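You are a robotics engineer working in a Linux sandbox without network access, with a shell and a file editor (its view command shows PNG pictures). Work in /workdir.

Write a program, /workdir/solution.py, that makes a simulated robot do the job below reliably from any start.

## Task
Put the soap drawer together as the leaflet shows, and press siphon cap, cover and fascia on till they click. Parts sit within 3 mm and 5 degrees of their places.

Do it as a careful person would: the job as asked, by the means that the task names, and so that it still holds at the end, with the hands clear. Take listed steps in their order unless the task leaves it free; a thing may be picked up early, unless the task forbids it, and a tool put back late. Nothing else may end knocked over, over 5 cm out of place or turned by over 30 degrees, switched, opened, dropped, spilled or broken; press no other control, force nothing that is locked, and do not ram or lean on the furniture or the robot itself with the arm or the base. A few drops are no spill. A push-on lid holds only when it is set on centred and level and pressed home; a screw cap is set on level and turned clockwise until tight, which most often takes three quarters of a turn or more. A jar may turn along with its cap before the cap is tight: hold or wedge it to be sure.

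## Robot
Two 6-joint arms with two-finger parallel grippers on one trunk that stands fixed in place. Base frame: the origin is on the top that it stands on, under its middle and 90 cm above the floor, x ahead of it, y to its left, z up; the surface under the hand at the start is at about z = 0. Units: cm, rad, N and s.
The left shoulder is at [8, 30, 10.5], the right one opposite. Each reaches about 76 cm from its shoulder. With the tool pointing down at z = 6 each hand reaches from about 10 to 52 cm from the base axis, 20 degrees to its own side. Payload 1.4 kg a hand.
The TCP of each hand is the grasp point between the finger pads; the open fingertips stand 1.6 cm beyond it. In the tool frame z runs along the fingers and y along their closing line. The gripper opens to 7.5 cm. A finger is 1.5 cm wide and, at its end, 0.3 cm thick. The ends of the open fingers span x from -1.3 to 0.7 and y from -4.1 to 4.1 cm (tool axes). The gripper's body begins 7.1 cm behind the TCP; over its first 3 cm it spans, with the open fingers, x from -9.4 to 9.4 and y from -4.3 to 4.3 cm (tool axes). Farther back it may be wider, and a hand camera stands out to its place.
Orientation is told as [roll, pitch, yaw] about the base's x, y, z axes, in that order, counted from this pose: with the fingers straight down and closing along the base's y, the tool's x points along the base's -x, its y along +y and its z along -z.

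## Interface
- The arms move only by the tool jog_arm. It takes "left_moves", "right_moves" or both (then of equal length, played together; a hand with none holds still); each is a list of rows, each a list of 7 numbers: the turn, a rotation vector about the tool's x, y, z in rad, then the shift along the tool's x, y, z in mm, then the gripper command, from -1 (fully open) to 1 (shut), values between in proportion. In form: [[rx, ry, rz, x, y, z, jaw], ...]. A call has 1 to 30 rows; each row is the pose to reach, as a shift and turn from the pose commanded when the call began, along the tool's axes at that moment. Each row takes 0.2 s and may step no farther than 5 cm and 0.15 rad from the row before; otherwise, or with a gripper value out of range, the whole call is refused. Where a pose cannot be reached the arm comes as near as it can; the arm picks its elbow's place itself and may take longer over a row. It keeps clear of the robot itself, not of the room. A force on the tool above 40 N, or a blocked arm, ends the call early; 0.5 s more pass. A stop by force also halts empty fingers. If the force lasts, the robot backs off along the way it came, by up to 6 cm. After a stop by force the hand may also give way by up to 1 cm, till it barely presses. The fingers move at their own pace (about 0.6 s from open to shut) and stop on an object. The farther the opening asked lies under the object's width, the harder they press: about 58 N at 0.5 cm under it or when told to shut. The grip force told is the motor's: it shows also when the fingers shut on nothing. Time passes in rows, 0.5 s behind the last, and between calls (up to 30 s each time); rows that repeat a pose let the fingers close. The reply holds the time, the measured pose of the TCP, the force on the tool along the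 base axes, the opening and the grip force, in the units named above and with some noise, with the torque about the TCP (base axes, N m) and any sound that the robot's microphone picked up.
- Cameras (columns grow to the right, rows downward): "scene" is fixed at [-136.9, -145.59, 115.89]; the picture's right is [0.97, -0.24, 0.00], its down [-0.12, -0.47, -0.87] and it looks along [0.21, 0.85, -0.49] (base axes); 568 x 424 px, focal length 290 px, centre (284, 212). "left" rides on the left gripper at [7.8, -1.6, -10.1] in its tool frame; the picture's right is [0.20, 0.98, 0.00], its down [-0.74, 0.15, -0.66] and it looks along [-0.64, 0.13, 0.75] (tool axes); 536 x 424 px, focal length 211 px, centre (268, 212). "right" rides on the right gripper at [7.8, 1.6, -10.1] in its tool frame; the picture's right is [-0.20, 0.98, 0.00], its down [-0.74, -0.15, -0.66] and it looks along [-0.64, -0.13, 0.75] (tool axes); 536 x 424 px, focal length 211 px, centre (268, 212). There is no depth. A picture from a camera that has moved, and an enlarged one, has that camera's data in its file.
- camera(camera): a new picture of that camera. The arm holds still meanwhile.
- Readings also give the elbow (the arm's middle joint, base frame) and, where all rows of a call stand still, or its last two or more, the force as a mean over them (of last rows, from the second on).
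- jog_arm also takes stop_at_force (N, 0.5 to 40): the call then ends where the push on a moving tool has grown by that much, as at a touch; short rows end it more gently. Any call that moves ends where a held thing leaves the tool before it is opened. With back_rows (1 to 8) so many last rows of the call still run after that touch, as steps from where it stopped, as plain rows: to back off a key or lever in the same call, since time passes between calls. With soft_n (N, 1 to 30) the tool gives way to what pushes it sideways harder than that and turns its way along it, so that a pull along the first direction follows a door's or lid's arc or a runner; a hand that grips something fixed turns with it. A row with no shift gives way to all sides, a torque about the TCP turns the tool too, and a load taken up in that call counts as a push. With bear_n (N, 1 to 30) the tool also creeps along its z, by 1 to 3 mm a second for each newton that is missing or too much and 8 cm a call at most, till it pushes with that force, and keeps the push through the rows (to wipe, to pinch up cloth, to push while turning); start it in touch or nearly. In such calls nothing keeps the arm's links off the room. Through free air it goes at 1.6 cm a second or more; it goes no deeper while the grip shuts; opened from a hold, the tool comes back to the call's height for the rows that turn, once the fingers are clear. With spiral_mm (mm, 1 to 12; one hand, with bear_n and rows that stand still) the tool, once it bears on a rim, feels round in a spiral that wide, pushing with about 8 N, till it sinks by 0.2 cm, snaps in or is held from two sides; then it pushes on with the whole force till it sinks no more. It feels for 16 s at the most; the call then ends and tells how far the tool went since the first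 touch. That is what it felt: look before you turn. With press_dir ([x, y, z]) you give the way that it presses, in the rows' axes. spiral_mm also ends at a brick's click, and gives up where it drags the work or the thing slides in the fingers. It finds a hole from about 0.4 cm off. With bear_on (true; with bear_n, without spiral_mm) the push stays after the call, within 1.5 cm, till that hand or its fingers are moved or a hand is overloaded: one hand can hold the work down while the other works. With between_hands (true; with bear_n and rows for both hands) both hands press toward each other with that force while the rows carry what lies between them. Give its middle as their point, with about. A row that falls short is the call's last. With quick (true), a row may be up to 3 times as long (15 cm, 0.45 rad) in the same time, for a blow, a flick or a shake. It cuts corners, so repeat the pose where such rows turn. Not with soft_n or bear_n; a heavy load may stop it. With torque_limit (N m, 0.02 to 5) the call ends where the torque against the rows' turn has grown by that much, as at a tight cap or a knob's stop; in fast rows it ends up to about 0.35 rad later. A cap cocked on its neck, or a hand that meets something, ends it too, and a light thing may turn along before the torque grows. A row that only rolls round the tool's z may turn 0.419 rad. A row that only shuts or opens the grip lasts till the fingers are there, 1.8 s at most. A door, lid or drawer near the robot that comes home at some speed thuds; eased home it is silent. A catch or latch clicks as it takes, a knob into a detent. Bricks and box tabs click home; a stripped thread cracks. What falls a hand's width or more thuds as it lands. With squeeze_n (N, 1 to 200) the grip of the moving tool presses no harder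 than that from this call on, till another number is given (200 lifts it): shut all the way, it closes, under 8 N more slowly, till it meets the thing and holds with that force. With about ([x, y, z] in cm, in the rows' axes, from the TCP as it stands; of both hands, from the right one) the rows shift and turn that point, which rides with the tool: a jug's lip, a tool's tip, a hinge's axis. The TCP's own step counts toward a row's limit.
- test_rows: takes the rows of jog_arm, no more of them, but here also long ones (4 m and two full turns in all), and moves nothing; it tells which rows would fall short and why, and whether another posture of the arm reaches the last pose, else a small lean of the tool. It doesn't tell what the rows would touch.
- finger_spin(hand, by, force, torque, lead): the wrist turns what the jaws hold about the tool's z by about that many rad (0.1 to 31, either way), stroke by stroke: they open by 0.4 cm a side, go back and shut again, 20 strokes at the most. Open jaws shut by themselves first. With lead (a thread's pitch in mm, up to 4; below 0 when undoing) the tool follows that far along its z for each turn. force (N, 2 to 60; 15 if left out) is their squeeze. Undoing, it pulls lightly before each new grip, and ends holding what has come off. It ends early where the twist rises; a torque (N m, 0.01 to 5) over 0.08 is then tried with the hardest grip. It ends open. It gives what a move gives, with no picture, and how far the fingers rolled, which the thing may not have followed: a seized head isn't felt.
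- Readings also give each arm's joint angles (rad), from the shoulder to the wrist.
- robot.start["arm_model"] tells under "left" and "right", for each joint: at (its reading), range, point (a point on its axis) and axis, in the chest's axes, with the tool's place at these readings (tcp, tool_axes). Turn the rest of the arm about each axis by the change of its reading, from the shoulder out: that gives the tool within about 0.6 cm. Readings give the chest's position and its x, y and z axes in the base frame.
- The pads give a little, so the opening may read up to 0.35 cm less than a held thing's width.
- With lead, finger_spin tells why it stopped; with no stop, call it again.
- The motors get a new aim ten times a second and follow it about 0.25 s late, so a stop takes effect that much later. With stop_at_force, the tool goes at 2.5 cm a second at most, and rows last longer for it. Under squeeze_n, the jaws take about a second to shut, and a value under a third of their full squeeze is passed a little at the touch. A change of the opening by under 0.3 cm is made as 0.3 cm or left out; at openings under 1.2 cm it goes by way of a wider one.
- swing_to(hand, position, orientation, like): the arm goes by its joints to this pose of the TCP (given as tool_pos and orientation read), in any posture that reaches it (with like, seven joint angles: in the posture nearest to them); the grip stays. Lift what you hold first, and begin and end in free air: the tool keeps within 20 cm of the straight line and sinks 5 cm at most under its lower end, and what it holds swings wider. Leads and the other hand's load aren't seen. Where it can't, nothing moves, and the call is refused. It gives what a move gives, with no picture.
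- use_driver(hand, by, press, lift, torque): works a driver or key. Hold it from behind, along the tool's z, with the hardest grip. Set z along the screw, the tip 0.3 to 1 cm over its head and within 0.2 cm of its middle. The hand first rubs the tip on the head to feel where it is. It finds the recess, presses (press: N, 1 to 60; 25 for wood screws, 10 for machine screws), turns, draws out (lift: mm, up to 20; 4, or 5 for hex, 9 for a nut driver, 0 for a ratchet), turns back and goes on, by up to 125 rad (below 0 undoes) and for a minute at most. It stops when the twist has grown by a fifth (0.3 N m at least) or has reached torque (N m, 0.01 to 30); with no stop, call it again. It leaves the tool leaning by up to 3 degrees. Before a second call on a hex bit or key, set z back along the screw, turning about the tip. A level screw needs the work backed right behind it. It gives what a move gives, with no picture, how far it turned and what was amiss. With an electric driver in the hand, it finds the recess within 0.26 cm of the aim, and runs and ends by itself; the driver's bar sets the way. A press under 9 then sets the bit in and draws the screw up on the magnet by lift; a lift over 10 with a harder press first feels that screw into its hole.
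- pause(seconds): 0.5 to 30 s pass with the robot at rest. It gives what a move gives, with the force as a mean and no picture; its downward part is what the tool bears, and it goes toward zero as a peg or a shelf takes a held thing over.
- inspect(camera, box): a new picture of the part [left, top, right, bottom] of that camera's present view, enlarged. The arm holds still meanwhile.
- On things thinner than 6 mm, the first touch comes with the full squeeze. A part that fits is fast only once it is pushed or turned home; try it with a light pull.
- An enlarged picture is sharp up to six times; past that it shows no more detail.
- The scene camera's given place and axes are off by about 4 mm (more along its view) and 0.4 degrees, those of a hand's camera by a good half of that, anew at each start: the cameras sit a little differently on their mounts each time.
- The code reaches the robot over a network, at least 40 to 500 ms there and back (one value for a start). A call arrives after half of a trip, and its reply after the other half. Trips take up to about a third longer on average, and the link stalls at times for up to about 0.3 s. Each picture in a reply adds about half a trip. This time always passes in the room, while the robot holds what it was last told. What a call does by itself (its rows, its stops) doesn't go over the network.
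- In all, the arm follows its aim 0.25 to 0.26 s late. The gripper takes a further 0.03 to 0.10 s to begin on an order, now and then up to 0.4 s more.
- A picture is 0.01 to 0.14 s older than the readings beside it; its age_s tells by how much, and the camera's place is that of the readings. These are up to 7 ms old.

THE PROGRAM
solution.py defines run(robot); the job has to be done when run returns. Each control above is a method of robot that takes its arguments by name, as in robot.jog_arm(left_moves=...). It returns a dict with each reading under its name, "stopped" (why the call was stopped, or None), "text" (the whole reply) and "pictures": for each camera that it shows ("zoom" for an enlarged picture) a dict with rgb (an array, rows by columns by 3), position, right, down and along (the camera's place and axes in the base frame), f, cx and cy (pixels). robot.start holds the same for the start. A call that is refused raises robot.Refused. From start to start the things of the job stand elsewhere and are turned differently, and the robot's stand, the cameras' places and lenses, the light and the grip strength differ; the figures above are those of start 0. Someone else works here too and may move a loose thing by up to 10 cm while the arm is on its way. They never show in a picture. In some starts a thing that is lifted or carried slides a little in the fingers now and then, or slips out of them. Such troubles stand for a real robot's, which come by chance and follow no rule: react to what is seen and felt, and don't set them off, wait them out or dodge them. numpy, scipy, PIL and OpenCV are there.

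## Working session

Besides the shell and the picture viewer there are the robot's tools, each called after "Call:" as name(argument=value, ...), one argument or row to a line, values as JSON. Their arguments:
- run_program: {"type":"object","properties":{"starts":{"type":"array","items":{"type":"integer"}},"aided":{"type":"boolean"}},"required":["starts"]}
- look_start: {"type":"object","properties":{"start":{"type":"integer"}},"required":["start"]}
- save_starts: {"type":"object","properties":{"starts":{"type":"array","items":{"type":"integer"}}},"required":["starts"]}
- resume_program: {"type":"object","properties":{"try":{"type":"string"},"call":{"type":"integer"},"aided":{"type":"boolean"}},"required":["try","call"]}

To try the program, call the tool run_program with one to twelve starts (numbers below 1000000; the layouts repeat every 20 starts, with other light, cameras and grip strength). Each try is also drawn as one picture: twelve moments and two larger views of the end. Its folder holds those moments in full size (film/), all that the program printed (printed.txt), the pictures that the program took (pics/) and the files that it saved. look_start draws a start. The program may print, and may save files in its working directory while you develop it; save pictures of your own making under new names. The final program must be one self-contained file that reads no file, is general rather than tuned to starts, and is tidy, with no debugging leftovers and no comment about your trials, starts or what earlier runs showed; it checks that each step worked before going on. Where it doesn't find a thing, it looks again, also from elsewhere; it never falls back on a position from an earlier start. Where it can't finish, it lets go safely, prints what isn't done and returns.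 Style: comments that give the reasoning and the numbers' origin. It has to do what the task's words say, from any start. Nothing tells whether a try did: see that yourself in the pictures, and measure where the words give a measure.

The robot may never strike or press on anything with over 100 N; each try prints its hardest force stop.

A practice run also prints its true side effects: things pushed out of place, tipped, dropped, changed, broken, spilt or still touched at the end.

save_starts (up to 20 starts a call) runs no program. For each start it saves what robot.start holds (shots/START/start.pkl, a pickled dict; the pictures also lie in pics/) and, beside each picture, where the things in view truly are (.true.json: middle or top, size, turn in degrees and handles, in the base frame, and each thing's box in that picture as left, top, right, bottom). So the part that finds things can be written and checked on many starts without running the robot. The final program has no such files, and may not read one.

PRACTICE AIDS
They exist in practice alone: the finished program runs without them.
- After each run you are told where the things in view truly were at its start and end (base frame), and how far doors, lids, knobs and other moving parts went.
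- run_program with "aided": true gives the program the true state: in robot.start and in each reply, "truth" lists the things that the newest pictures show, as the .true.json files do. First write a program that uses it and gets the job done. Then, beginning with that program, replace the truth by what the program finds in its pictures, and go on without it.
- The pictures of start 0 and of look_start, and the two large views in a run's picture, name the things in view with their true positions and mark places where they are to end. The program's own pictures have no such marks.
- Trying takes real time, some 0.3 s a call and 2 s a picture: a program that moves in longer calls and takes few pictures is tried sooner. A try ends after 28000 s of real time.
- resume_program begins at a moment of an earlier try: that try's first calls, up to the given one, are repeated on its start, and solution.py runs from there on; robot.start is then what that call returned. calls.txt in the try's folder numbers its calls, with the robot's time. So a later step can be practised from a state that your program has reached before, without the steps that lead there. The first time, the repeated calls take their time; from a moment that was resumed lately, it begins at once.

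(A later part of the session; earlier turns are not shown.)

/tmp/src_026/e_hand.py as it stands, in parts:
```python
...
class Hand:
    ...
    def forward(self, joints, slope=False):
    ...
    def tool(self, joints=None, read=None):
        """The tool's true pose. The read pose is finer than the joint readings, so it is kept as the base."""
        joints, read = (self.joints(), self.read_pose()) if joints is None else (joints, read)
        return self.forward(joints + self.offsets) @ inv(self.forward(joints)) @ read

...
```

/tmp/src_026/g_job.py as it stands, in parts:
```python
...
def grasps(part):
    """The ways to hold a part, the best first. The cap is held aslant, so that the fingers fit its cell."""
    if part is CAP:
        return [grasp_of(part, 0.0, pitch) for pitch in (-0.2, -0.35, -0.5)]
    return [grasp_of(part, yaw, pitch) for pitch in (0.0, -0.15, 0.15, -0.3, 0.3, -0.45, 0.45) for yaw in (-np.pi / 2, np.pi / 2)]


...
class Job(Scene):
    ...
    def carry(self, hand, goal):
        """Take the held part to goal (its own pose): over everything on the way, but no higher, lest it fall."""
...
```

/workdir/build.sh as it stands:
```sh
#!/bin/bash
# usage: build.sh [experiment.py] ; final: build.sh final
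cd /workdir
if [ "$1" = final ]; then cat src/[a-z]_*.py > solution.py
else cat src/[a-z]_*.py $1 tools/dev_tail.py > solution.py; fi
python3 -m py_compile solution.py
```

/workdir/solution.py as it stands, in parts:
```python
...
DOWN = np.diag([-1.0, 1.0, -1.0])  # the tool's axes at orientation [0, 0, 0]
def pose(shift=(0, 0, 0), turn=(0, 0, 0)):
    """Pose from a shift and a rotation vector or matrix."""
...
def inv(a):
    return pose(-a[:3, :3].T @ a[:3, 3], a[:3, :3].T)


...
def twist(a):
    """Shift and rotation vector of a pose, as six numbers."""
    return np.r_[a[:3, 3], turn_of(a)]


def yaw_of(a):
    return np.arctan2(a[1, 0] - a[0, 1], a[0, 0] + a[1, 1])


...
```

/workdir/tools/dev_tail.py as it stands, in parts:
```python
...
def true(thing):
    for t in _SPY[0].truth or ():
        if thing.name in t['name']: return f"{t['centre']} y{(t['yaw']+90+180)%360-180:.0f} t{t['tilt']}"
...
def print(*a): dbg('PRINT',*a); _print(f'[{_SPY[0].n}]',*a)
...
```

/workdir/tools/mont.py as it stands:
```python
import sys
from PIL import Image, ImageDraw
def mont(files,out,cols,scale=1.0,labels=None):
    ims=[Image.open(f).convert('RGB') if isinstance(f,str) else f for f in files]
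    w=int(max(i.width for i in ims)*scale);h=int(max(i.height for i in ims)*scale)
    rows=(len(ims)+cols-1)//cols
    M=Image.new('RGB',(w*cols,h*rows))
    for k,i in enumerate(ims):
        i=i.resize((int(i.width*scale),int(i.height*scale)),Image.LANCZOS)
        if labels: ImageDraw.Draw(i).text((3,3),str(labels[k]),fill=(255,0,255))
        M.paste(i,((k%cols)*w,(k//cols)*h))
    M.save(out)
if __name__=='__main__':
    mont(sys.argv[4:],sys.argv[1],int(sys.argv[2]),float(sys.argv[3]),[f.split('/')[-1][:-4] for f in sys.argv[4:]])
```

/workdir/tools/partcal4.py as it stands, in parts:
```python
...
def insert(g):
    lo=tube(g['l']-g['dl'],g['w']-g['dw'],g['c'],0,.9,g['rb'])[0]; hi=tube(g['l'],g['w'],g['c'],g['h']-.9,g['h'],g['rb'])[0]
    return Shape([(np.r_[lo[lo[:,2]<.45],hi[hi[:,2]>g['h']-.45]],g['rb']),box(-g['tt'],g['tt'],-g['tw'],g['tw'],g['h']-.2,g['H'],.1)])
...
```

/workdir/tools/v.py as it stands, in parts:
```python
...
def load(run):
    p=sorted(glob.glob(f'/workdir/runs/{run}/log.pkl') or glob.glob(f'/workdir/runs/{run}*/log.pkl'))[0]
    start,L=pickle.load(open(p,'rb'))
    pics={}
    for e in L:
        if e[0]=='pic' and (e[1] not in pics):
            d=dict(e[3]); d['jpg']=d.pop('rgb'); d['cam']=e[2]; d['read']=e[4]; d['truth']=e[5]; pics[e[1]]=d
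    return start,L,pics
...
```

View /workdir/view/a.png

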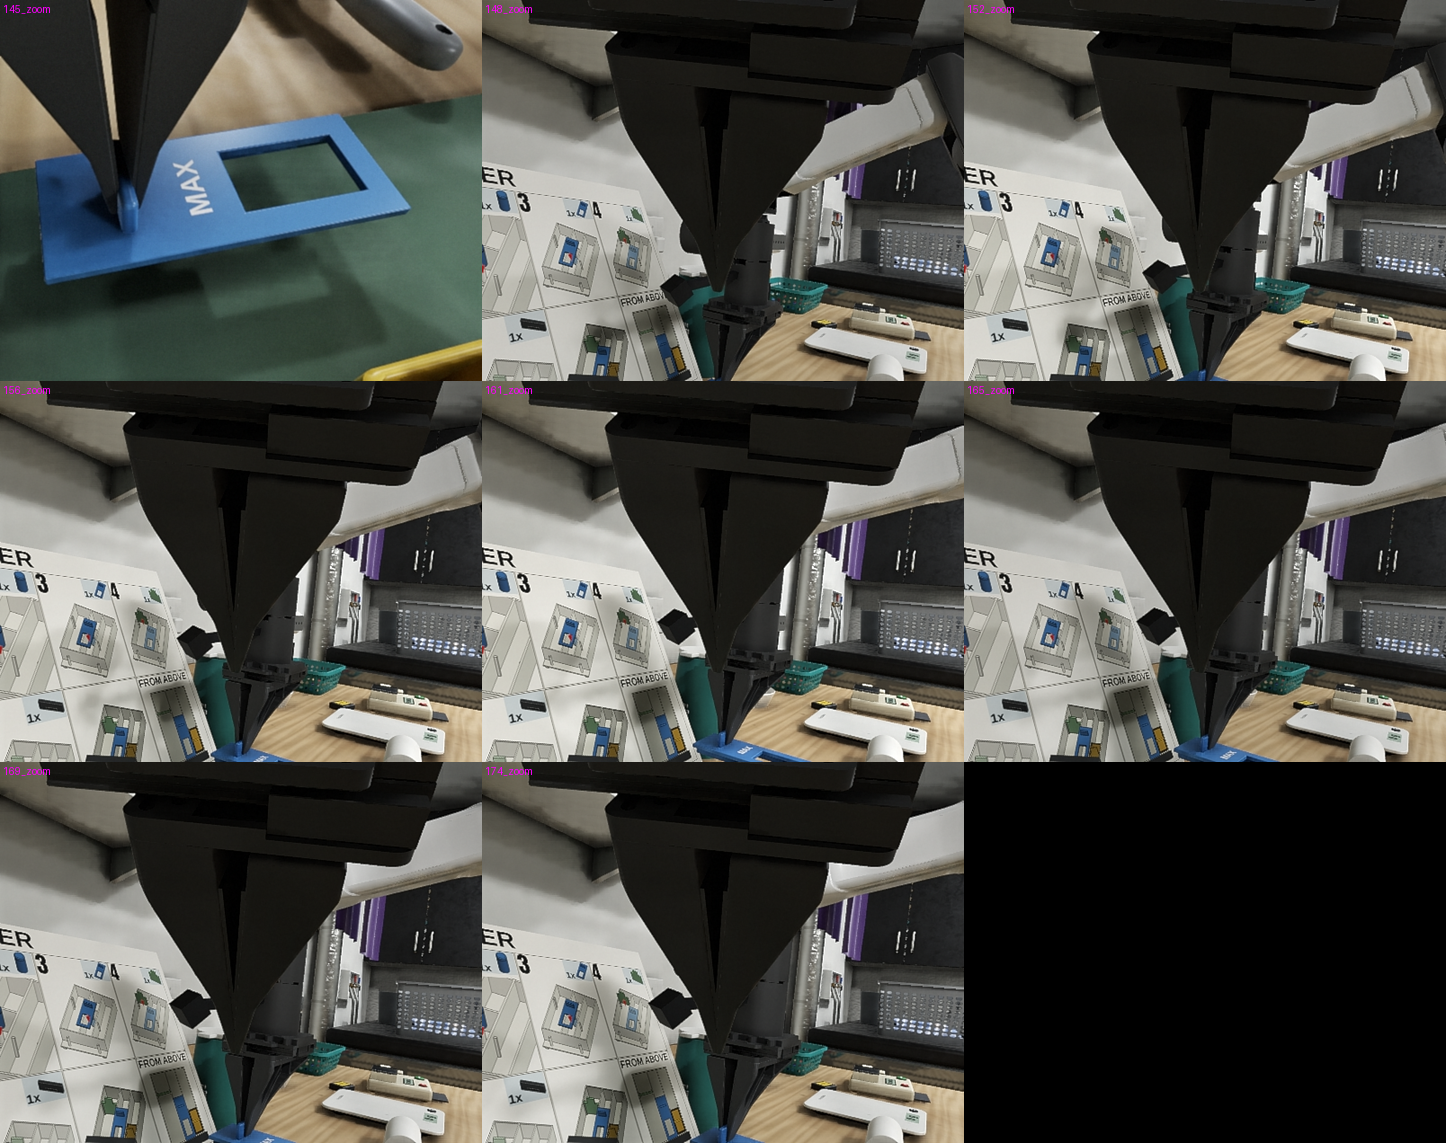

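```bash
cd /workdir && sed -n '100,135p' runs/026_start87/calls.txt; cat runs/026_start87/printed.txt; echo; cat runs/027_start87/printed.txt; echo; cat runs/028_start87/printed.txt; ls runs/026_start87/film; ls runs/026_start87/pics | grep png | awk -F_ '$1>120 && $1<175' | tr '\n' ' '
```

```text
100 112.2 s jog_arm
101 114.2 s jog_arm
102 115.7 s jog_arm
103 120.4 s jog_arm
104 124.8 s jog_arm
105 124.9 s inspect
106 127.0 s jog_arm
107 127.1 s inspect
108 127.4 s camera
109 127.8 s inspect
110 129.1 s jog_arm
111 131.6 s jog_arm
112 131.7 s inspect
113 133.6 s jog_arm
114 133.7 s inspect
115 135.3 s jog_arm
116 135.4 s inspect
117 136.5 s jog_arm
118 136.6 s inspect
119 137.9 s jog_arm
120 139.5 s jog_arm
121 139.6 s inspect
122 146.7 s jog_arm
123 148.3 s jog_arm
124 148.6 s inspect
125 150.3 s jog_arm
126 152.7 s jog_arm
127 153.9 s jog_arm
128 154.9 s jog_arm
129 156.7 s jog_arm
130 158.0 s jog_arm
131 164.2 s jog_arm
132 168.3 s jog_arm
133 168.4 s inspect
134 170.3 s jog_arm
135 170.4 s inspect
Mishap: the softener cover is not where it was.
The drawer is together; cap, cover and fascia have clicked.

{'right_tool_pos': [43.53, -23.38, 5.34], 'right_orientation': [-0.016, 0.014, -1.531], 'right_contact_force': [-0.5, -0.8, -1.2], 'right_mean force': [-0.05, -0.21, -0.88], 'right_wrist_torque': [-0.06, -0.01, 0.03], 'right_opening': 0.38, 'right_finger_force': 56.4, 'right_joint angles': [0.052, 0.449, 0.0, 1.562, 1.147, 1.557, 1.583], 'right_elbow': [19.41, -29.3, 34.3]}
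[('softener cover', [40.5, -23.6, 3.9], -91.0), ('garment steamer', [52.1, -40.4, 11.8], -90.0), ('leaflet', [59.0, -7.8, 13.7], -90.0)]
[('softener cover', [40.5, -23.6, 3.9], -91.0), ('garment steamer', [52.1, -40.4, 11.8], -90.0), ('leaflet', [59.0, -7.8, 13.7], -90.0)]

{'right_tool_pos': [33.07, -4.57, 10.97], 'right_orientation': [0.002, 0.019, -1.153], 'right_contact_force': [0.1, 0.1, -0.6], 'right_mean force': [-0.04, -0.38, 0.41], 'right_wrist_torque': [-0.03, -0.02, 0.01], 'right_opening': 0.38, 'right_finger_force': 55.8, 'right_joint angles': [0.63, 0.332, 0.0, 1.503, 1.304, 1.552, 1.784], 'right_elbow': [14.49, -23.79, 35.5]}
[('softener cover', [30.3, -5.9, 9.5], -69.0), ('leaflet', [58.7, -7.1, 13.7], -92.0), ('garment steamer', [48.0, -36.0, 11.8], -104.0)]
[('softener cover', [30.3, -5.9, 9.5], -69.0), ('leaflet', [58.7, -7.1, 13.7], -92.0), ('garment steamer', [48.0, -36.0, 11.8], -104.0)]
00_0s.png
01_25s.png
02_42s.png
03_67s.png
04_93s.png
05_116s.png
06_139s.png
07_181s.png
08_231s.png
09_286s.png
10_339s.png
11_398s.png
125_zoom.png 127_zoom.png 128_right.png 129_zoom.png 133_zoom.png 135_zoom.png 137_zoom.png 139_zoom.png 143_zoom.png 147_zoom.png 158_zoom.png 160_zoom.png 162_zoom.png 164_zoom.png 167_zoom.png 170_zoom.png 171_left.png 173_zoom.png 174_left.png 
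```

```bash
cd /workdir && cat > /tmp/probe.py <<'EOF'
def run(robot):
    import pickle
    np.set_printoptions(precision=2,suppress=True,linewidth=170)
    print(list(robot.start))
    c=robot.camera(camera="right")
    pickle.dump((robot.start,c),open('st.pkl','wb'))
EOF
cat src/a_head.py /tmp/probe.py > solution.py; ls shots | tr '\n' ' '; cat runs/026_start87/pics/147_zoom.json
```

```text
0 1 10 11 12 13 14 15 16 17 18 19 2 3 4 5 6 7 8 9 {"position": [30.47, 4.55, 17.1], "right": [0.9709, 0.2394, -0.0067], "down": [0.1872, -0.7413, 0.6446], "along": [0.1494, -0.6271, -0.7645], "f": 466.1, "cx": 391.7, "cy": 256.2, "age_s": 0.037}
```

Call:
save_starts(
  starts=[87],
)

```text
shots/87: start.pkl, pics/000_scene.true.json, pics/000_right.true.json, pics/000_left.true.json
```

```bash
cd /workdir && ./build.sh final && cat > /tmp/re87.py <<'EOF'
import sys,pickle; sys.path.insert(0,'/workdir')
from solution import *
np.set_printoptions(precision=2,suppress=True,linewidth=170)
st=pickle.load(open('/workdir/shots/87/start.pkl','rb'))
print(st['chest position'],st['chest axes'])
class R:
    start=st
    class Refused(Exception): pass
job=Job(R); h=job.hands[1]
h.readings.update({'right_tool_pos': [43.53, -23.38, 5.34], 'right_orientation': [-0.016, 0.014, -1.531],'right_opening': 0.38,'right_joint angles': [0.052, 0.449, 0.0, 1.562, 1.147, 1.557, 1.583]})
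for t,p in ((TUB,(34.3,16)),(GATE,(30.5,36)),(INSERT,(36.5,-15)),(FASCIA,(36.5,47.5))): job.where[t]=pose((*p,BOARD))
h.part=COVER; h.held=h.taken=inv(grasps(COVER)[0])
print(twist(h.tool()@h.held))
def follow(steps,**k):
    for i,s in enumerate(steps):
        t=h.forward(s); print(i,t[:3,3],round(yaw_of(t@inv(pose(turn=DOWN))),2),t[:3,2],s)
    return {'stopped':None}
h.follow=follow
job.carry(h,pose((30,-6,BOARD+2.4),(0,0,0.4)))
EOF
python3 /tmp/re87.py; python3 - <<'EOF'
import json
for t in json.load(open('/workdir/shots/87/pics/000_right.true.json')): print(t)
EOF
```

```text
[0.0, 0.01, 10.5] [[1.0, 0.0, 0.0], [0.0, 1.0, 0.0], [0.0, 0.0, 1.0]]
[ 40.09 -23.53   2.59   0.01   0.02   0.04]
0 [ 43.53 -23.38   6.68] -1.53 [-0.02  0.01 -1.  ] [0.05 0.44 1.52 1.2  1.56 1.58]
1 [ 43.53 -23.38   8.02] -1.53 [-0.02  0.01 -1.  ] [0.05 0.43 1.48 1.25 1.56 1.58]
2 [ 43.53 -23.38   9.36] -1.53 [-0.02  0.01 -1.  ] [0.05 0.43 1.43 1.3  1.56 1.58]
3 [ 43.53 -23.38  10.7 ] -1.53 [-0.02  0.01 -1.  ] [0.05 0.43 1.38 1.35 1.56 1.58]
4 [ 43.53 -23.38  12.05] -1.53 [-0.02  0.01 -1.  ] [0.05 0.43 1.32 1.41 1.56 1.58]
5 [ 43.14 -22.66  12.3 ] -1.52 [-0.02  0.01 -1.  ] [0.07 0.42 1.33 1.41 1.56 1.59]
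6 [ 42.74 -21.93  12.55] -1.5 [-0.02  0.01 -1.  ] [0.09 0.4  1.34 1.41 1.56 1.6 ]
7 [ 42.35 -21.21  12.55] -1.49 [-0.01  0.01 -1.  ] [0.11 0.39 1.35 1.41 1.56 1.6 ]
8 [ 41.96 -20.49  12.56] -1.48 [-0.01  0.01 -1.  ] [0.13 0.38 1.37 1.4  1.56 1.61]
9 [ 41.56 -19.77  12.56] -1.46 [-0.01  0.01 -1.  ] [0.16 0.37 1.38 1.4  1.56 1.62]
10 [ 41.17 -19.04  12.56] -1.45 [-0.01  0.01 -1.  ] [0.18 0.36 1.39 1.4  1.56 1.62]
11 [ 40.77 -18.32  12.56] -1.43 [-0.01  0.01 -1.  ] [0.2  0.35 1.4  1.39 1.56 1.63]
12 [ 40.37 -17.6   12.56] -1.42 [-0.01  0.01 -1.  ] [0.22 0.35 1.42 1.39 1.56 1.64]
13 [ 39.97 -16.88  12.57] -1.41 [-0.01  0.01 -1.  ] [0.24 0.34 1.42 1.39 1.56 1.65]
14 [ 39.58 -16.16  12.57] -1.39 [-0.01  0.01 -1.  ] [0.27 0.33 1.43 1.38 1.56 1.66]
15 [ 39.18 -15.43  12.57] -1.38 [-0.01  0.01 -1.  ] [0.29 0.33 1.44 1.38 1.56 1.67]
16 [ 38.78 -14.71  12.57] -1.36 [-0.01  0.01 -1.  ] [0.31 0.32 1.45 1.38 1.56 1.68]
17 [ 38.38 -13.99  12.58] -1.35 [-0.01  0.01 -1.  ] [0.33 0.32 1.45 1.38 1.56 1.68]
18 [ 37.98 -13.27  12.58] -1.34 [-0.01  0.01 -1.  ] [0.36 0.32 1.46 1.38 1.56 1.69]
19 [ 37.57 -12.55  12.58] -1.32 [-0.01  0.   -1.  ] [0.38 0.31 1.46 1.37 1.56 1.7 ]
20 [ 37.17 -11.83  12.58] -1.31 [-0.01  0.   -1.  ] [0.4  0.31 1.46 1.37 1.56 1.71]
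21 [ 36.77 -11.11  12.58] -1.3 [-0.01  0.   -1.  ] [0.43 0.31 1.46 1.37 1.56 1.72]
22 [ 36.36 -10.39  12.59] -1.28 [-0.01  0.   -1.  ] [0.45 0.31 1.46 1.37 1.57 1.73]
23 [35.96 -9.67 12.59] -1.27 [-0.  0. -1.] [0.47 0.31 1.46 1.37 1.57 1.74]
24 [35.55 -8.95 12.59] -1.25 [-0.  0. -1.] [0.5  0.31 1.46 1.37 1.57 1.75]
25 [35.15 -8.23 12.59] -1.24 [-0.  0. -1.] [0.52 0.31 1.46 1.37 1.57 1.76]
26 [34.74 -7.51 12.59] -1.23 [-0.  0. -1.] [0.54 0.32 1.46 1.37 1.57 1.77]
27 [34.34 -6.79 12.59] -1.21 [-0.  0. -1.] [0.57 0.32 1.45 1.37 1.57 1.78]
28 [33.93 -6.07 12.6 ] -1.2 [-0.  0. -1.] [0.59 0.32 1.44 1.37 1.57 1.79]
29 [33.72 -5.71 11.22] -1.19 [-0.  0. -1.] [0.6  0.32 1.5  1.32 1.57 1.79]
30 [33.52 -5.35  9.85] -1.18 [-0.  0. -1.] [0.61 0.33 1.55 1.27 1.57 1.8 ]
31 [33.32 -4.99  8.47] -1.18 [-0.  0. -1.] [0.63 0.34 1.59 1.21 1.57 1.8 ]
32 [33.11 -4.63  7.1 ] -1.17 [-0.  0. -1.] [0.64 0.35 1.63 1.16 1.57 1.81]
33 [33.11 -4.63  6.1 ] -1.17 [-0.  0. -1.] [0.64 0.35 1.66 1.13 1.57 1.81]
time_s
things
```

```bash
cd /workdir && cat > /tmp/probe.py <<'EOF'
def run(robot):
    np.set_printoptions(precision=2,suppress=True,linewidth=170)
    r=robot.swing_to(hand="left",position=[24,4,24],orientation=[0,-0.8,-1.35])
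    def snap(k):
        c=robot.camera(camera="left")
        for t in (c.get('truth') or []):
            if 'garment' in t['name'] or 'leaflet' in t['name'] : print(k,t['name'],t['centre'],t['yaw'])
    snap(0)
    for k,d in enumerate([(0,0,2.4),(0,0,2.4),(0,0,2.4),(-.8,1.45,0),(-.8,1.45,0),(-1.6,2.9,0),(-1.6,2.9,0)]):
        s=robot.pause(seconds=0.5)
        R=Rotation.from_euler("xyz",s['right_orientation']).as_matrix()@DOWN
        d=R.T@np.array(d)*10
        r=robot.jog_arm(right_moves=[[0,0,0,*(d/2),1],[0,0,0,*d,1],[0,0,0,*d,1]])
        print(r['right_tool_pos'],r['right_contact_force'])
        snap(k+1)
EOF
cat src/a_head.py /tmp/probe.py > solution.py
```

```text
(no output)
```

Call:
resume_program(
  try="026_start87",
  call=121,
  aided=true,
)

```text
start 87: the program ran to its end; ended at 158 s after 23 calls; force stops 0; side effects: steamer was pushed out of place; sd cover is still touched; picture: runs/031_start87/film.png
truly, at the start (base frame, cm): soap drawer tub middle [34.3, 16.0, 4.1], turned -90.0 degrees; liquid gate middle [30.5, 36.0, 4.3], turned -90.0 degrees; bleach insert middle [36.5, -15.0, 4.2], turned -90.0 degrees; siphon cap middle [40.5, 33.0, 2.9], turned -90.0 degrees; softener cover middle [34.5, -22.5, 2.2], turned -90.0 degrees; drawer fascia middle [36.5, 47.5, 4.6], turned -90.0 degrees; green project board middle [34.5, 16.0, 1.1], turned -90.0 degrees; steamer switch middle [55.0, -30.7, 5.6], turned to -0.0 degrees (shut 0.0, open 50.0); garment steamer middle [52.2, -40.4, 11.8], turned -90.0 degrees; steamer lid middle [55.0, -36.7, 15.5], turned to -0.0 degrees (shut 0.0, open 95.0); iron heat dial middle [62.5, 33.5, 7.9], turned to 0.0 degrees (shut 0.0, open 270.0); leaflet middle [59.0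, -7.8, 13.7], turned -90.0 degrees; iron middle [62.5, 35.0, 7.6], turned -90.0 degrees; lint roller middle [27.0, -40.0, 2.6], turned -85.0 degrees; steam button middle [55.0, -45.2, 15.2], slid to -0.0 (shut 0.0, open 0.3); starch spray bottle middle [48.9, 66.0, 11.6], turned -170.0 degrees
truly, at the end (base frame, cm): soap drawer tub middle [34.3, 16.0, 4.1], turned -90.0 degrees; liquid gate middle [30.5, 36.0, 4.3], turned -90.0 degrees; bleach insert middle [36.5, -15.0, 4.2], turned -90.0 degrees; softener cover middle [36.1, -14.7, 11.4], turned -91.0 degrees; drawer fascia middle [36.5, 47.5, 4.6], turned -90.0 degrees; leaflet middle [58.6, -7.4, 13.7], turned -92.0 degrees; garment steamer middle [46.9, -36.5, 11.8], turned -106.0 degrees; steamer lid middle [50.6, -33.7, 15.5], turned to -0.0 degrees (shut 0.0, open 95.0); green project board middle [34.5, 16.0, 1.1], turned -90.0 degrees; lint roller middle [27.0, -40.0, 2.6], turned -85.0 degrees
truly, parts that move: steamer switch turns from 0 (shut) to 50 (open) degrees: -0 at the start, -0 to -0 on the way, -0 at the end; steamer lid turns from 0 (shut) to 95 (open) degrees: -0 at the start, -0 to -0 on the way, -0 at the end; iron heat dial turns from 0 (shut) to 270 (open) degrees: 0 at the start, 0 to 0 on the way, 0 at the end; steam button slides from 0 (shut) to 3 (open) mm: -0 at the start, -0 to -0 on the way, -0 at the end; starch trigger turns from 0 (shut) to 20 (open) degrees: -0 at the start, -0 to -0 on the way, -0 at the end
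0 garment steamer [52.1, -40.4, 11.8] -90.0
0 leaflet [59.0, -7.8, 13.7] -90.0
0 garment steamer plug [72.8, -45.0, 17.2] -90.0
[43.51, -23.34, 7.87] [-0.7, 0.4, -1.3]
1 garment steamer [52.1, -40.4, 11.8] -90.0
1 leaflet [59.0, -7.8, 13.7] -90.0
1 garment steamer plug [72.8, -45.0, 17.2] -90.0
[43.33, -23.38, 9.71] [-2.0, 0.1, -6.1]
2 garment steamer [51.8, -40.2, 12.0] -91.0
2 leaflet [59.0, -7.8, 13.7] -90.0
2 garment steamer plug [72.8, -45.0, 17.2] -90.0
[43.35, -23.29, 11.74] [-5.4, 0.0, -8.0]
3 garment steamer [50.7, -39.5, 12.4] -96.0
3 leaflet [59.0, -7.8, 13.7] -90.0
3 garment steamer plug [72.8, -45.0, 17.2] -90.0
[42.64, -22.09, 11.34] [2.6, -0.5, -5.0]
4 garment steamer [50.2, -38.9, 12.3] -97.0
4 leaflet [58.9, -7.8, 13.7] -90.0
[41.96, -20.66, 11.28] [2.0, -0.3, -6.1]
5 garment steamer [48.9, -38.1, 12.2] -104.0
5 leaflet [58.8, -7.8, 13.7] -91.0
[40.43, -17.4, 12.14] [-0.5, 0.4, -2.9]
6 garment steamer [47.0, -36.7, 11.9] -105.0
6 leaflet [58.6, -7.4, 13.7] -92.0
6 garment steamer plug [72.8, -45.0, 17.2] -90.0
[39.06, -14.5, 12.89] [1.2, 0.0, -0.5]
7 leaflet [58.6, -7.4, 13.7] -92.0
7 garment steamer [46.9, -36.5, 11.8] -106.0
```

```bash
cd /workdir && python3 - <<'EOF'
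import sys,glob; sys.path.insert(0,'tools')
from mont import mont
from PIL import Image
fs=sorted(glob.glob('runs/031_start87/pics/*left.png'))
print(fs)
mont([Image.open(f).convert('RGB').rotate(180).crop((150,100,400,380)).resize((500,560),Image.LANCZOS) for f in fs[-8:-2]],'view/a.png',3,1.0,[f.split('/')[-1][:-4] for f in fs[-8:-2]])
EOF
```

```text
['runs/031_start87/pics/147_left.png', 'runs/031_start87/pics/150_left.png', 'runs/031_start87/pics/153_left.png', 'runs/031_start87/pics/157_left.png', 'runs/031_start87/pics/160_left.png', 'runs/031_start87/pics/163_left.png', 'runs/031_start87/pics/167_left.png', 'runs/031_start87/pics/170_left.png']
```

View /workdir/view/a.png

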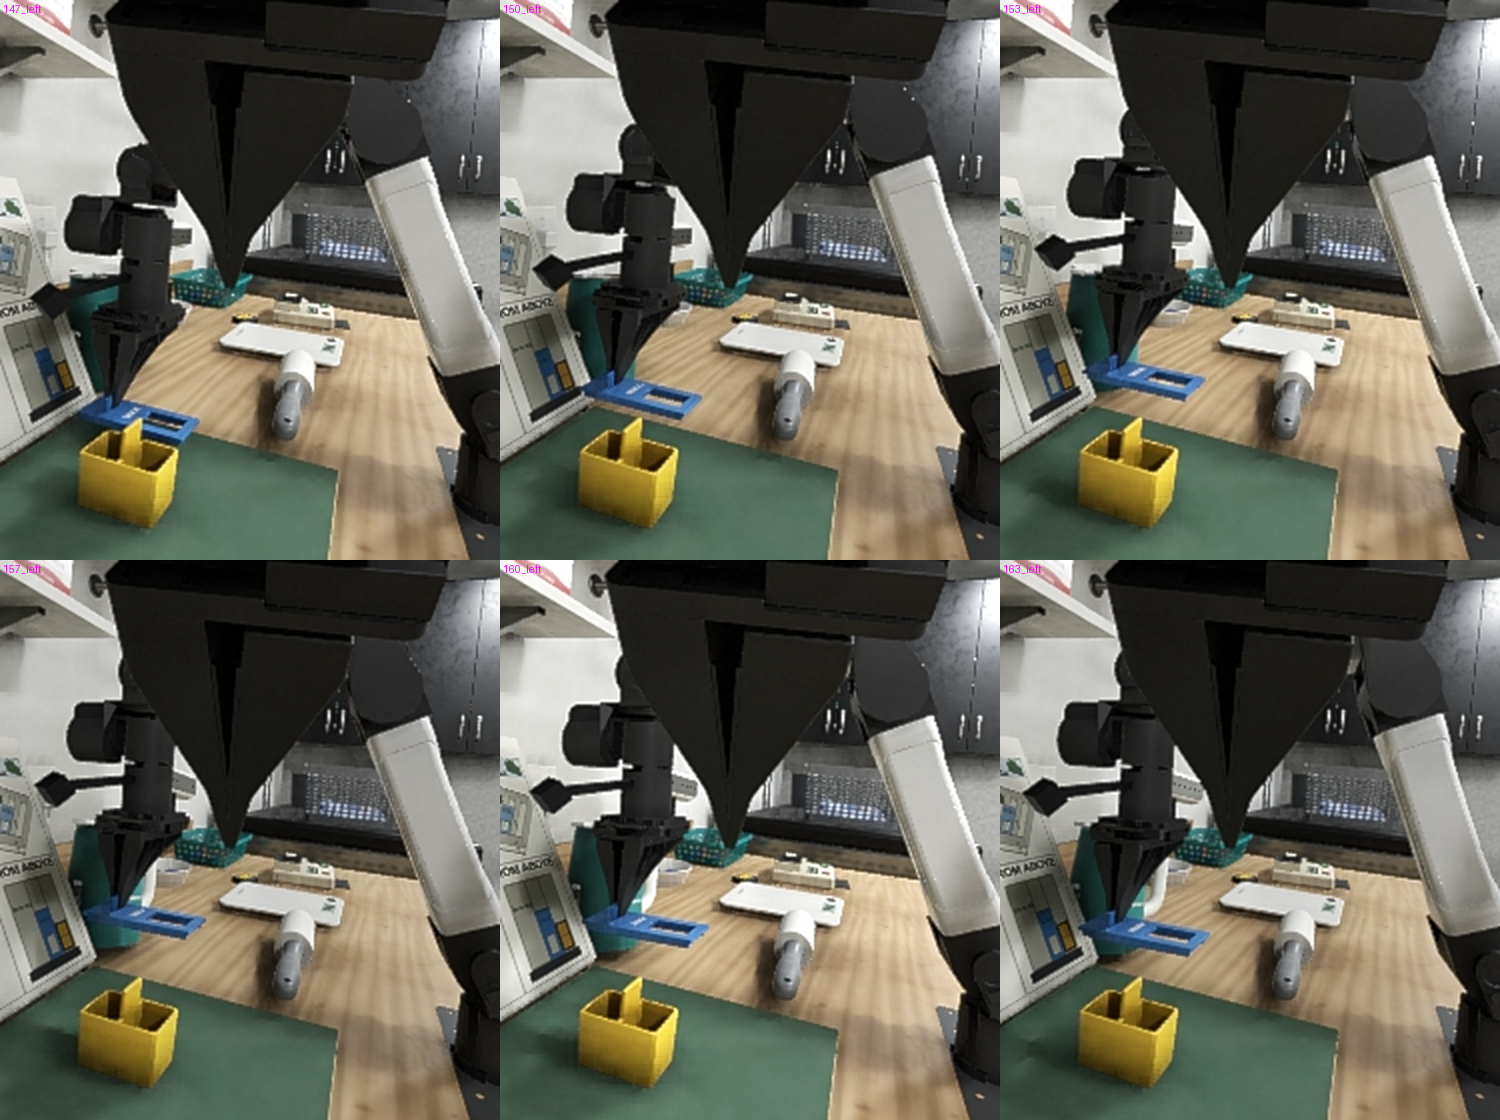

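```bash
cd /workdir && cat > /tmp/probe.py <<'EOF'
def run(robot):
    np.set_printoptions(precision=2,suppress=True,linewidth=170)
    r=robot.swing_to(hand="left",position=[20,-4,22],orientation=[0,-0.9,-1.2])
    sc=robot.start['pictures'].get('scene') or robot.camera(camera='scene')['pictures']['scene']
    p=np.array([48,-30,15.])-sc['position']; u=sc['cx']+sc['f']*p@sc['right']/(p@sc['along']); v=sc['cy']+sc['f']*p@sc['down']/(p@sc['along'])
    def snap(k):
        robot.camera(camera="right"); robot.camera(camera="left")
        robot.inspect(camera="scene",box=[int(u-47),int(v-35),int(u+47),int(v+35)])
    snap(0)
    for k,d in enumerate([(0,0,4.4),(0,0,2.4)]):
        s=robot.pause(seconds=0.5)
        R=Rotation.from_euler("xyz",s['right_orientation']).as_matrix()@DOWN
        d=R.T@np.array(d)*10
        r=robot.jog_arm(right_moves=[[0,0,0,*(d/2),1],[0,0,0,*d,1],[0,0,0,*d,1]])
        print(r['right_tool_pos'],r['right_contact_force'],r['right_wrist_torque'])
        snap(k+1)
EOF
cat src/a_head.py /tmp/probe.py > solution.py
```

```text
(no output)
```

Call:
resume_program(
  try="026_start87",
  call=121,
)

```text
start 87: the program ran to its end; ended at 147 s after 15 calls; force stops 0; side effects: steamer is still touched; sd cover is still touched; picture: runs/032_start87/film.png
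truly, at the start (base frame, cm): soap drawer tub middle [34.3, 16.0, 4.1], turned -90.0 degrees; liquid gate middle [30.5, 36.0, 4.3], turned -90.0 degrees; bleach insert middle [36.5, -15.0, 4.2], turned -90.0 degrees; siphon cap middle [40.5, 33.0, 2.9], turned -90.0 degrees; softener cover middle [34.5, -22.5, 2.2], turned -90.0 degrees; drawer fascia middle [36.5, 47.5, 4.6], turned -90.0 degrees; green project board middle [34.5, 16.0, 1.1], turned -90.0 degrees; steamer switch middle [55.0, -30.7, 5.6], turned to -0.0 degrees (shut 0.0, open 50.0); garment steamer middle [52.2, -40.4, 11.8], turned -90.0 degrees; steamer lid middle [55.0, -36.7, 15.5], turned to -0.0 degrees (shut 0.0, open 95.0); iron heat dial middle [62.5, 33.5, 7.9], turned to 0.0 degrees (shut 0.0, open 270.0); leaflet middle [59.0, -7.8, 13.7], turned -90.0 degrees; iron middle [62.5, 35.0, 7.6], turned -90.0 degrees; lint roller middle [27.0, -40.0, 2.6], turned -85.0 degrees; steam button middle [55.0, -45.2, 15.2], slid to -0.0 (shut 0.0, open 0.3); starch spray bottle middle [48.9, 66.0, 11.6], turned -170.0 degrees
truly, at the end (base frame, cm): soap drawer tub middle [34.3, 16.0, 4.1], turned -90.0 degrees; liquid gate middle [30.5, 36.0, 4.3], turned -90.0 degrees; bleach insert middle [36.5, -15.0, 4.2], turned -90.0 degrees; softener cover middle [40.4, -23.6, 10.0], turned -91.0 degrees; drawer fascia middle [36.5, 47.5, 4.6], turned -90.0 degrees; steamer switch middle [54.0, -29.4, 7.3], turned to -0.0 degrees (shut 0.0, open 50.0); garment steamer middle [50.9, -39.6, 12.3], turned -95.0 degrees; steamer lid middle [54.4, -36.8, 16.3], turned to -0.0 degrees (shut 0.0, open 95.0); leaflet middle [59.0, -7.8, 13.7], turned -90.0 degrees; lint roller middle [27.0, -40.0,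 2.6], turned -85.0 degrees; garment steamer cord middle [66.7, -42.4, 4.0]; green project board middle [34.5, 16.0, 1.1], turned -90.0 degrees; garment steamer plug middle [72.8, -45.0, 17.2], turned -90.0 degrees; kitchen scale middle [33.0, -66.0, 0.9], turned -90.0 degrees
truly, parts that move: steamer switch turns from 0 (shut) to 50 (open) degrees: -0 at the start, -0 to -0 on the way, -0 at the end; steamer lid turns from 0 (shut) to 95 (open) degrees: -0 at the start, -0 to -0 on the way, -0 at the end; iron heat dial turns from 0 (shut) to 270 (open) degrees: 0 at the start, 0 to 0 on the way, 0 at the end; steam button slides from 0 (shut) to 3 (open) mm: -0 at the start, -0 to -0 on the way, -0 at the end; starch trigger turns from 0 (shut) to 20 (open) degrees: -0 at the start, -0 to -0 on the way, -0 at the end
[43.35, -23.38, 9.53] [-1.6, -0.3, -4.7] [0.39, 0.11, 0.07]
[43.37, -23.4, 11.4] [-0.9, -0.2, -5.4] [0.47, 0.1, 0.03]
```

```bash
cd /workdir && python3 - <<'EOF'
import sys,glob; sys.path.insert(0,'tools')
from mont import mont
from PIL import Image
d=sorted(glob.glob('runs/*_start87'))[-1]
fs=sorted(glob.glob(d+'/pics/*.png'))[-9:]
print(fs)
mont([Image.open(f).convert('RGB').rotate(0 if 'zoom' in f else 180).resize((536,424)) for f in fs],'view/a.png',3,1.0,[f.split('/')[-1][:-4] for f in fs])
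EOF
```

```text
['runs/032_start87/pics/148_right.png', 'runs/032_start87/pics/149_left.png', 'runs/032_start87/pics/150_zoom.png', 'runs/032_start87/pics/153_right.png', 'runs/032_start87/pics/154_left.png', 'runs/032_start87/pics/155_zoom.png', 'runs/032_start87/pics/158_right.png', 'runs/032_start87/pics/159_left.png', 'runs/032_start87/pics/160_zoom.png']
```

View /workdir/view/a.png

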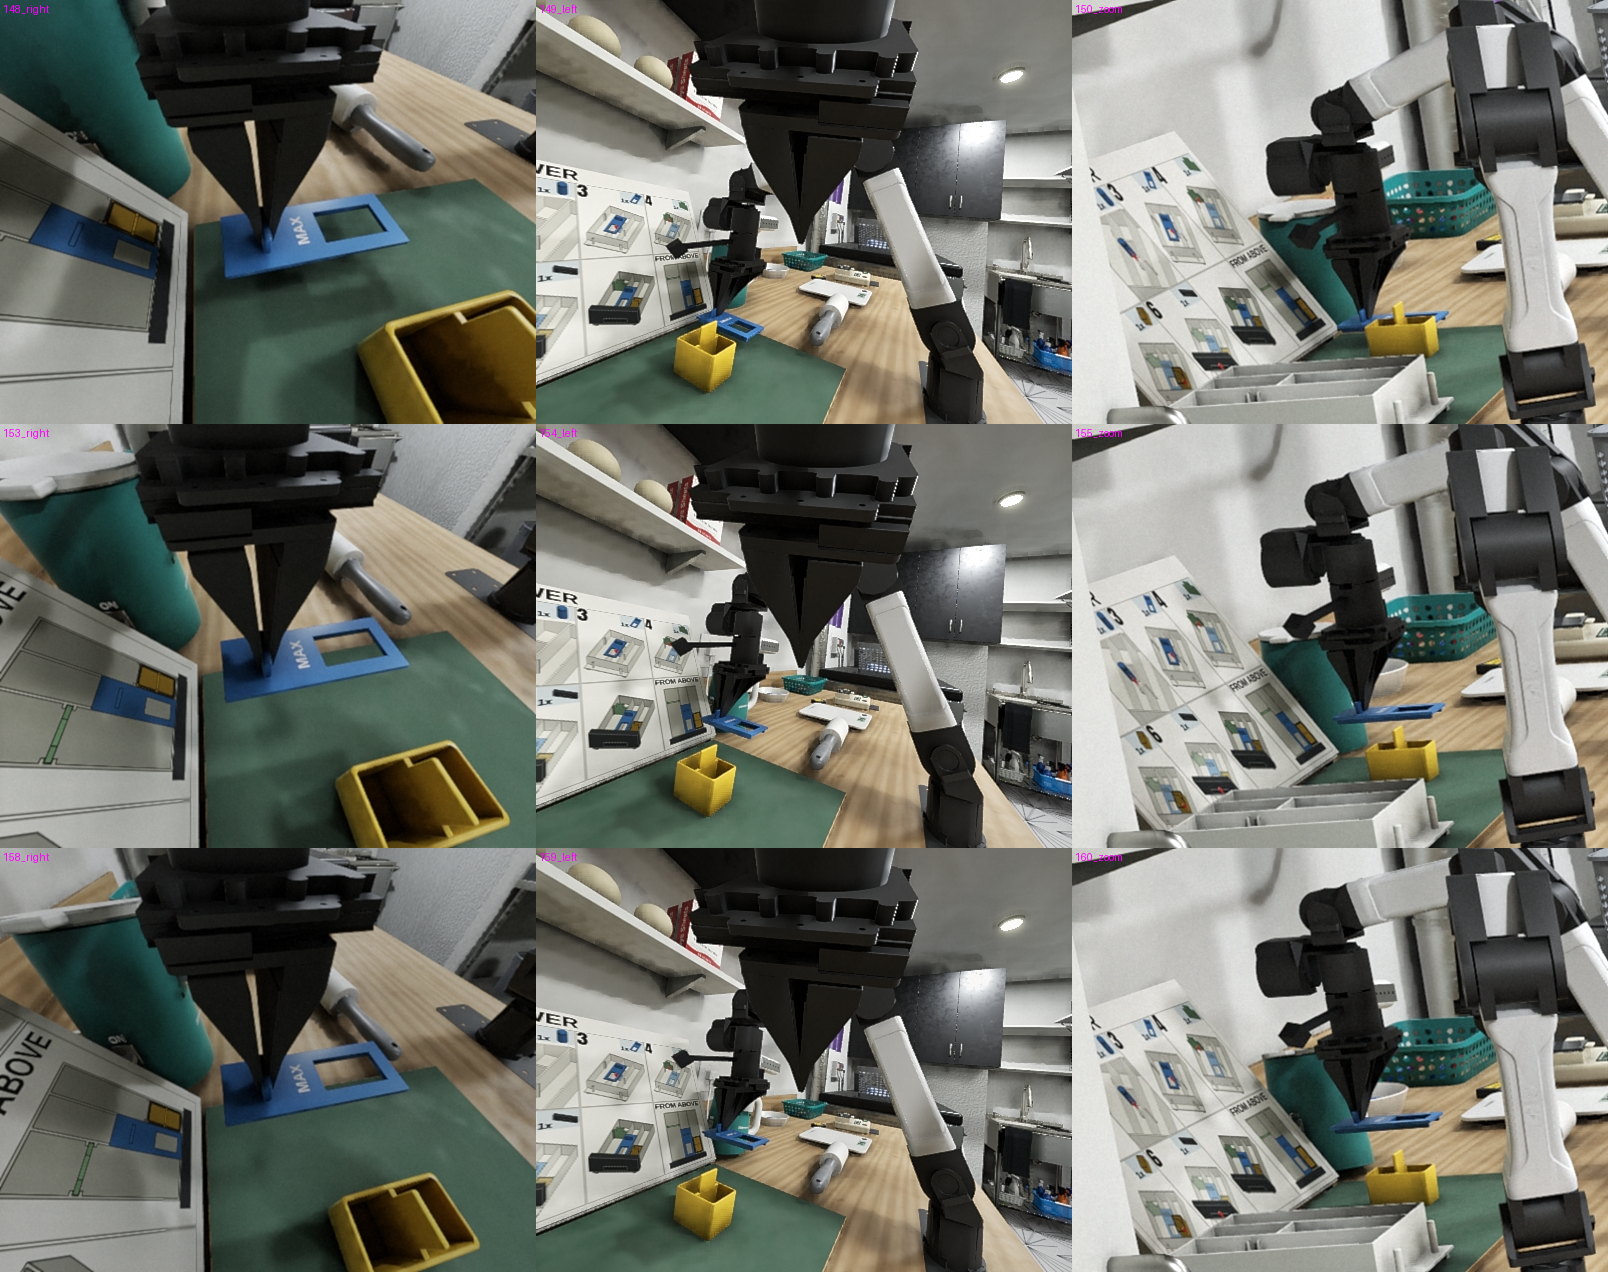

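```bash
cd /workdir && cat > /tmp/probe.py <<'EOF'
def run(robot):
    np.set_printoptions(precision=2,suppress=True,linewidth=170)
    print(robot.start['right_tool_pos'],robot.start['right_orientation'])
    robot.camera(camera="right")
    robot.jog_arm(left_moves=[[0,0,0,20*k,0,-5*k,-1] for k in range(1,7)],right_moves=[[0,0,0,20*k,0,-5*k,-1] for k in range(1,7)])
    robot.camera(camera="right")
    r=robot.swing_to(hand="left",position=[30,2,22],orientation=[0,-0.8,-1.25])
    robot.camera(camera="left")
    r=robot.swing_to(hand="right",position=[30,-22,12],orientation=[0,0,-0.2])
    robot.camera(camera="left")
    r=robot.swing_to(hand="right",position=[26,-28,20],orientation=[0,-0.8,-0.7])
    robot.camera(camera="right")
    robot.camera(camera="left")
EOF
cat src/a_head.py /tmp/probe.py > solution.py; sed -n '/def fingers/,/return/p' src/*.py
```

```text
def fingers(opening, whole=True):
    """The gripper in its tool frame, as measured from its outline; whole=False: the tips only."""
    cuts = [(1.6, -0.42, 0.7, 0.28), (-1.05, -2.66, 0.69, 0.75), (-6.9, -5.9, 1.15, 2.7)]  # z, x from, x to, thickness
    pieces = [(np.array([(x, side * (opening / 2 + y), z) for z, x0, x1, thick in cuts[k:k + 2]
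                         for x in (x0, x1) for y in (0, thick)]), 0.0)
              for side in (1, -1) for k in range(1 + whole)]
    return Shape(pieces + [box(-6.0, 1.5, -7.0, 7.0, -9.0, -6.9)] * whole)
```

Call:
run_program(
  starts=[87],
)

```text
start 87: the program ran to its end; ended at 6 s after 10 calls; force stops 0; side effects: none; picture: runs/033_start87/film.png
truly, at the start (base frame, cm): soap drawer tub middle [34.3, 16.0, 4.1], turned -90.0 degrees; liquid gate middle [30.5, 36.0, 4.3], turned -90.0 degrees; bleach insert middle [36.5, -15.0, 4.2], turned -90.0 degrees; siphon cap middle [40.5, 33.0, 2.9], turned -90.0 degrees; softener cover middle [34.5, -22.5, 2.2], turned -90.0 degrees; drawer fascia middle [36.5, 47.5, 4.6], turned -90.0 degrees; green project board middle [34.5, 16.0, 1.1], turned -90.0 degrees; steamer switch middle [55.0, -30.7, 5.6], turned to -0.0 degrees (shut 0.0, open 50.0); garment steamer middle [52.2, -40.4, 11.8], turned -90.0 degrees; steamer lid middle [55.0, -36.7, 15.5], turned to -0.0 degrees (shut 0.0, open 95.0); iron heat dial middle [62.5, 33.5, 7.9], turned to 0.0 degrees (shut 0.0, open 270.0); leaflet middle [59.0, -7.8, 13.7], turned -90.0 degrees; iron middle [62.5, 35.0, 7.6], turned -90.0 degrees; lint roller middle [27.0, -40.0, 2.6], turned -85.0 degrees; steam button middle [55.0, -45.2, 15.2], slid to -0.0 (shut 0.0, open 0.3); starch spray bottle middle [48.9, 66.0, 11.6], turned -170.0 degrees
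truly, at the end (base frame, cm): soap drawer tub middle [34.3, 16.0, 4.1], turned -90.0 degrees; liquid gate middle [30.5, 36.0, 4.3], turned -90.0 degrees; bleach insert middle [36.5, -15.0, 4.2], turned -90.0 degrees; softener cover middle [34.5, -22.5, 2.2], turned -90.0 degrees; drawer fascia middle [36.5, 47.5, 4.6], turned -90.0 degrees; lint roller middle [27.0, -40.0, 2.6], turned -85.0 degrees; green project board middle [34.5, 16.0, 1.1], turned -90.0 degrees; steamer lid middle [55.0, -36.7, 15.5], turned to -0.0 degrees (shut 0.0, open 95.0); garment steamer middle [52.2, -40.4, 11.8], turned -90.0 degrees; steamer switch middle [55.0, -30.7, 5.6], turned to -0.0 degrees (shut 0.0, open 50.0); leaflet middle [59.0, -7.8, 13.7], turned -90.0 degrees; kitchen scale middle [33.0, -66.0, 0.9], turned -90.0 degrees
truly, parts that move: steamer switch turns from 0 (shut) to 50 (open) degrees: -0 at the start, -0 to -0 on the way, -0 at the end; steamer lid turns from 0 (shut) to 95 (open) degrees: -0 at the start, -0 to -0 on the way, -0 at the end; iron heat dial turns from 0 (shut) to 270 (open) degrees: 0 at the start, 0 to 0 on the way, 0 at the end; steam button slides from 0 (shut) to 3 (open) mm: -0 at the start, -0 to -0 on the way, -0 at the end
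[38.92, -22.02, 11.9] [0.002, 0.031, 0.002]
```

```bash
cd /workdir && python3 - <<'EOF'
import sys,glob; sys.path.insert(0,'tools')
from mont import mont
from PIL import Image
d=sorted(glob.glob('runs/*_start87'))[-1]
fs=sorted(glob.glob(d+'/pics/*.png'))[-6:]
print(fs)
mont([Image.open(f).convert('RGB').rotate(0 if 'zoom' in f else 180).resize((536,424)) for f in fs],'view/a.png',3,1.0,[f.split('/')[-1][:-4] for f in fs])
EOF
```

```text
['runs/033_start87/pics/001_right.png', 'runs/033_start87/pics/003_right.png', 'runs/033_start87/pics/005_left.png', 'runs/033_start87/pics/007_left.png', 'runs/033_start87/pics/010_right.png', 'runs/033_start87/pics/011_left.png']
```

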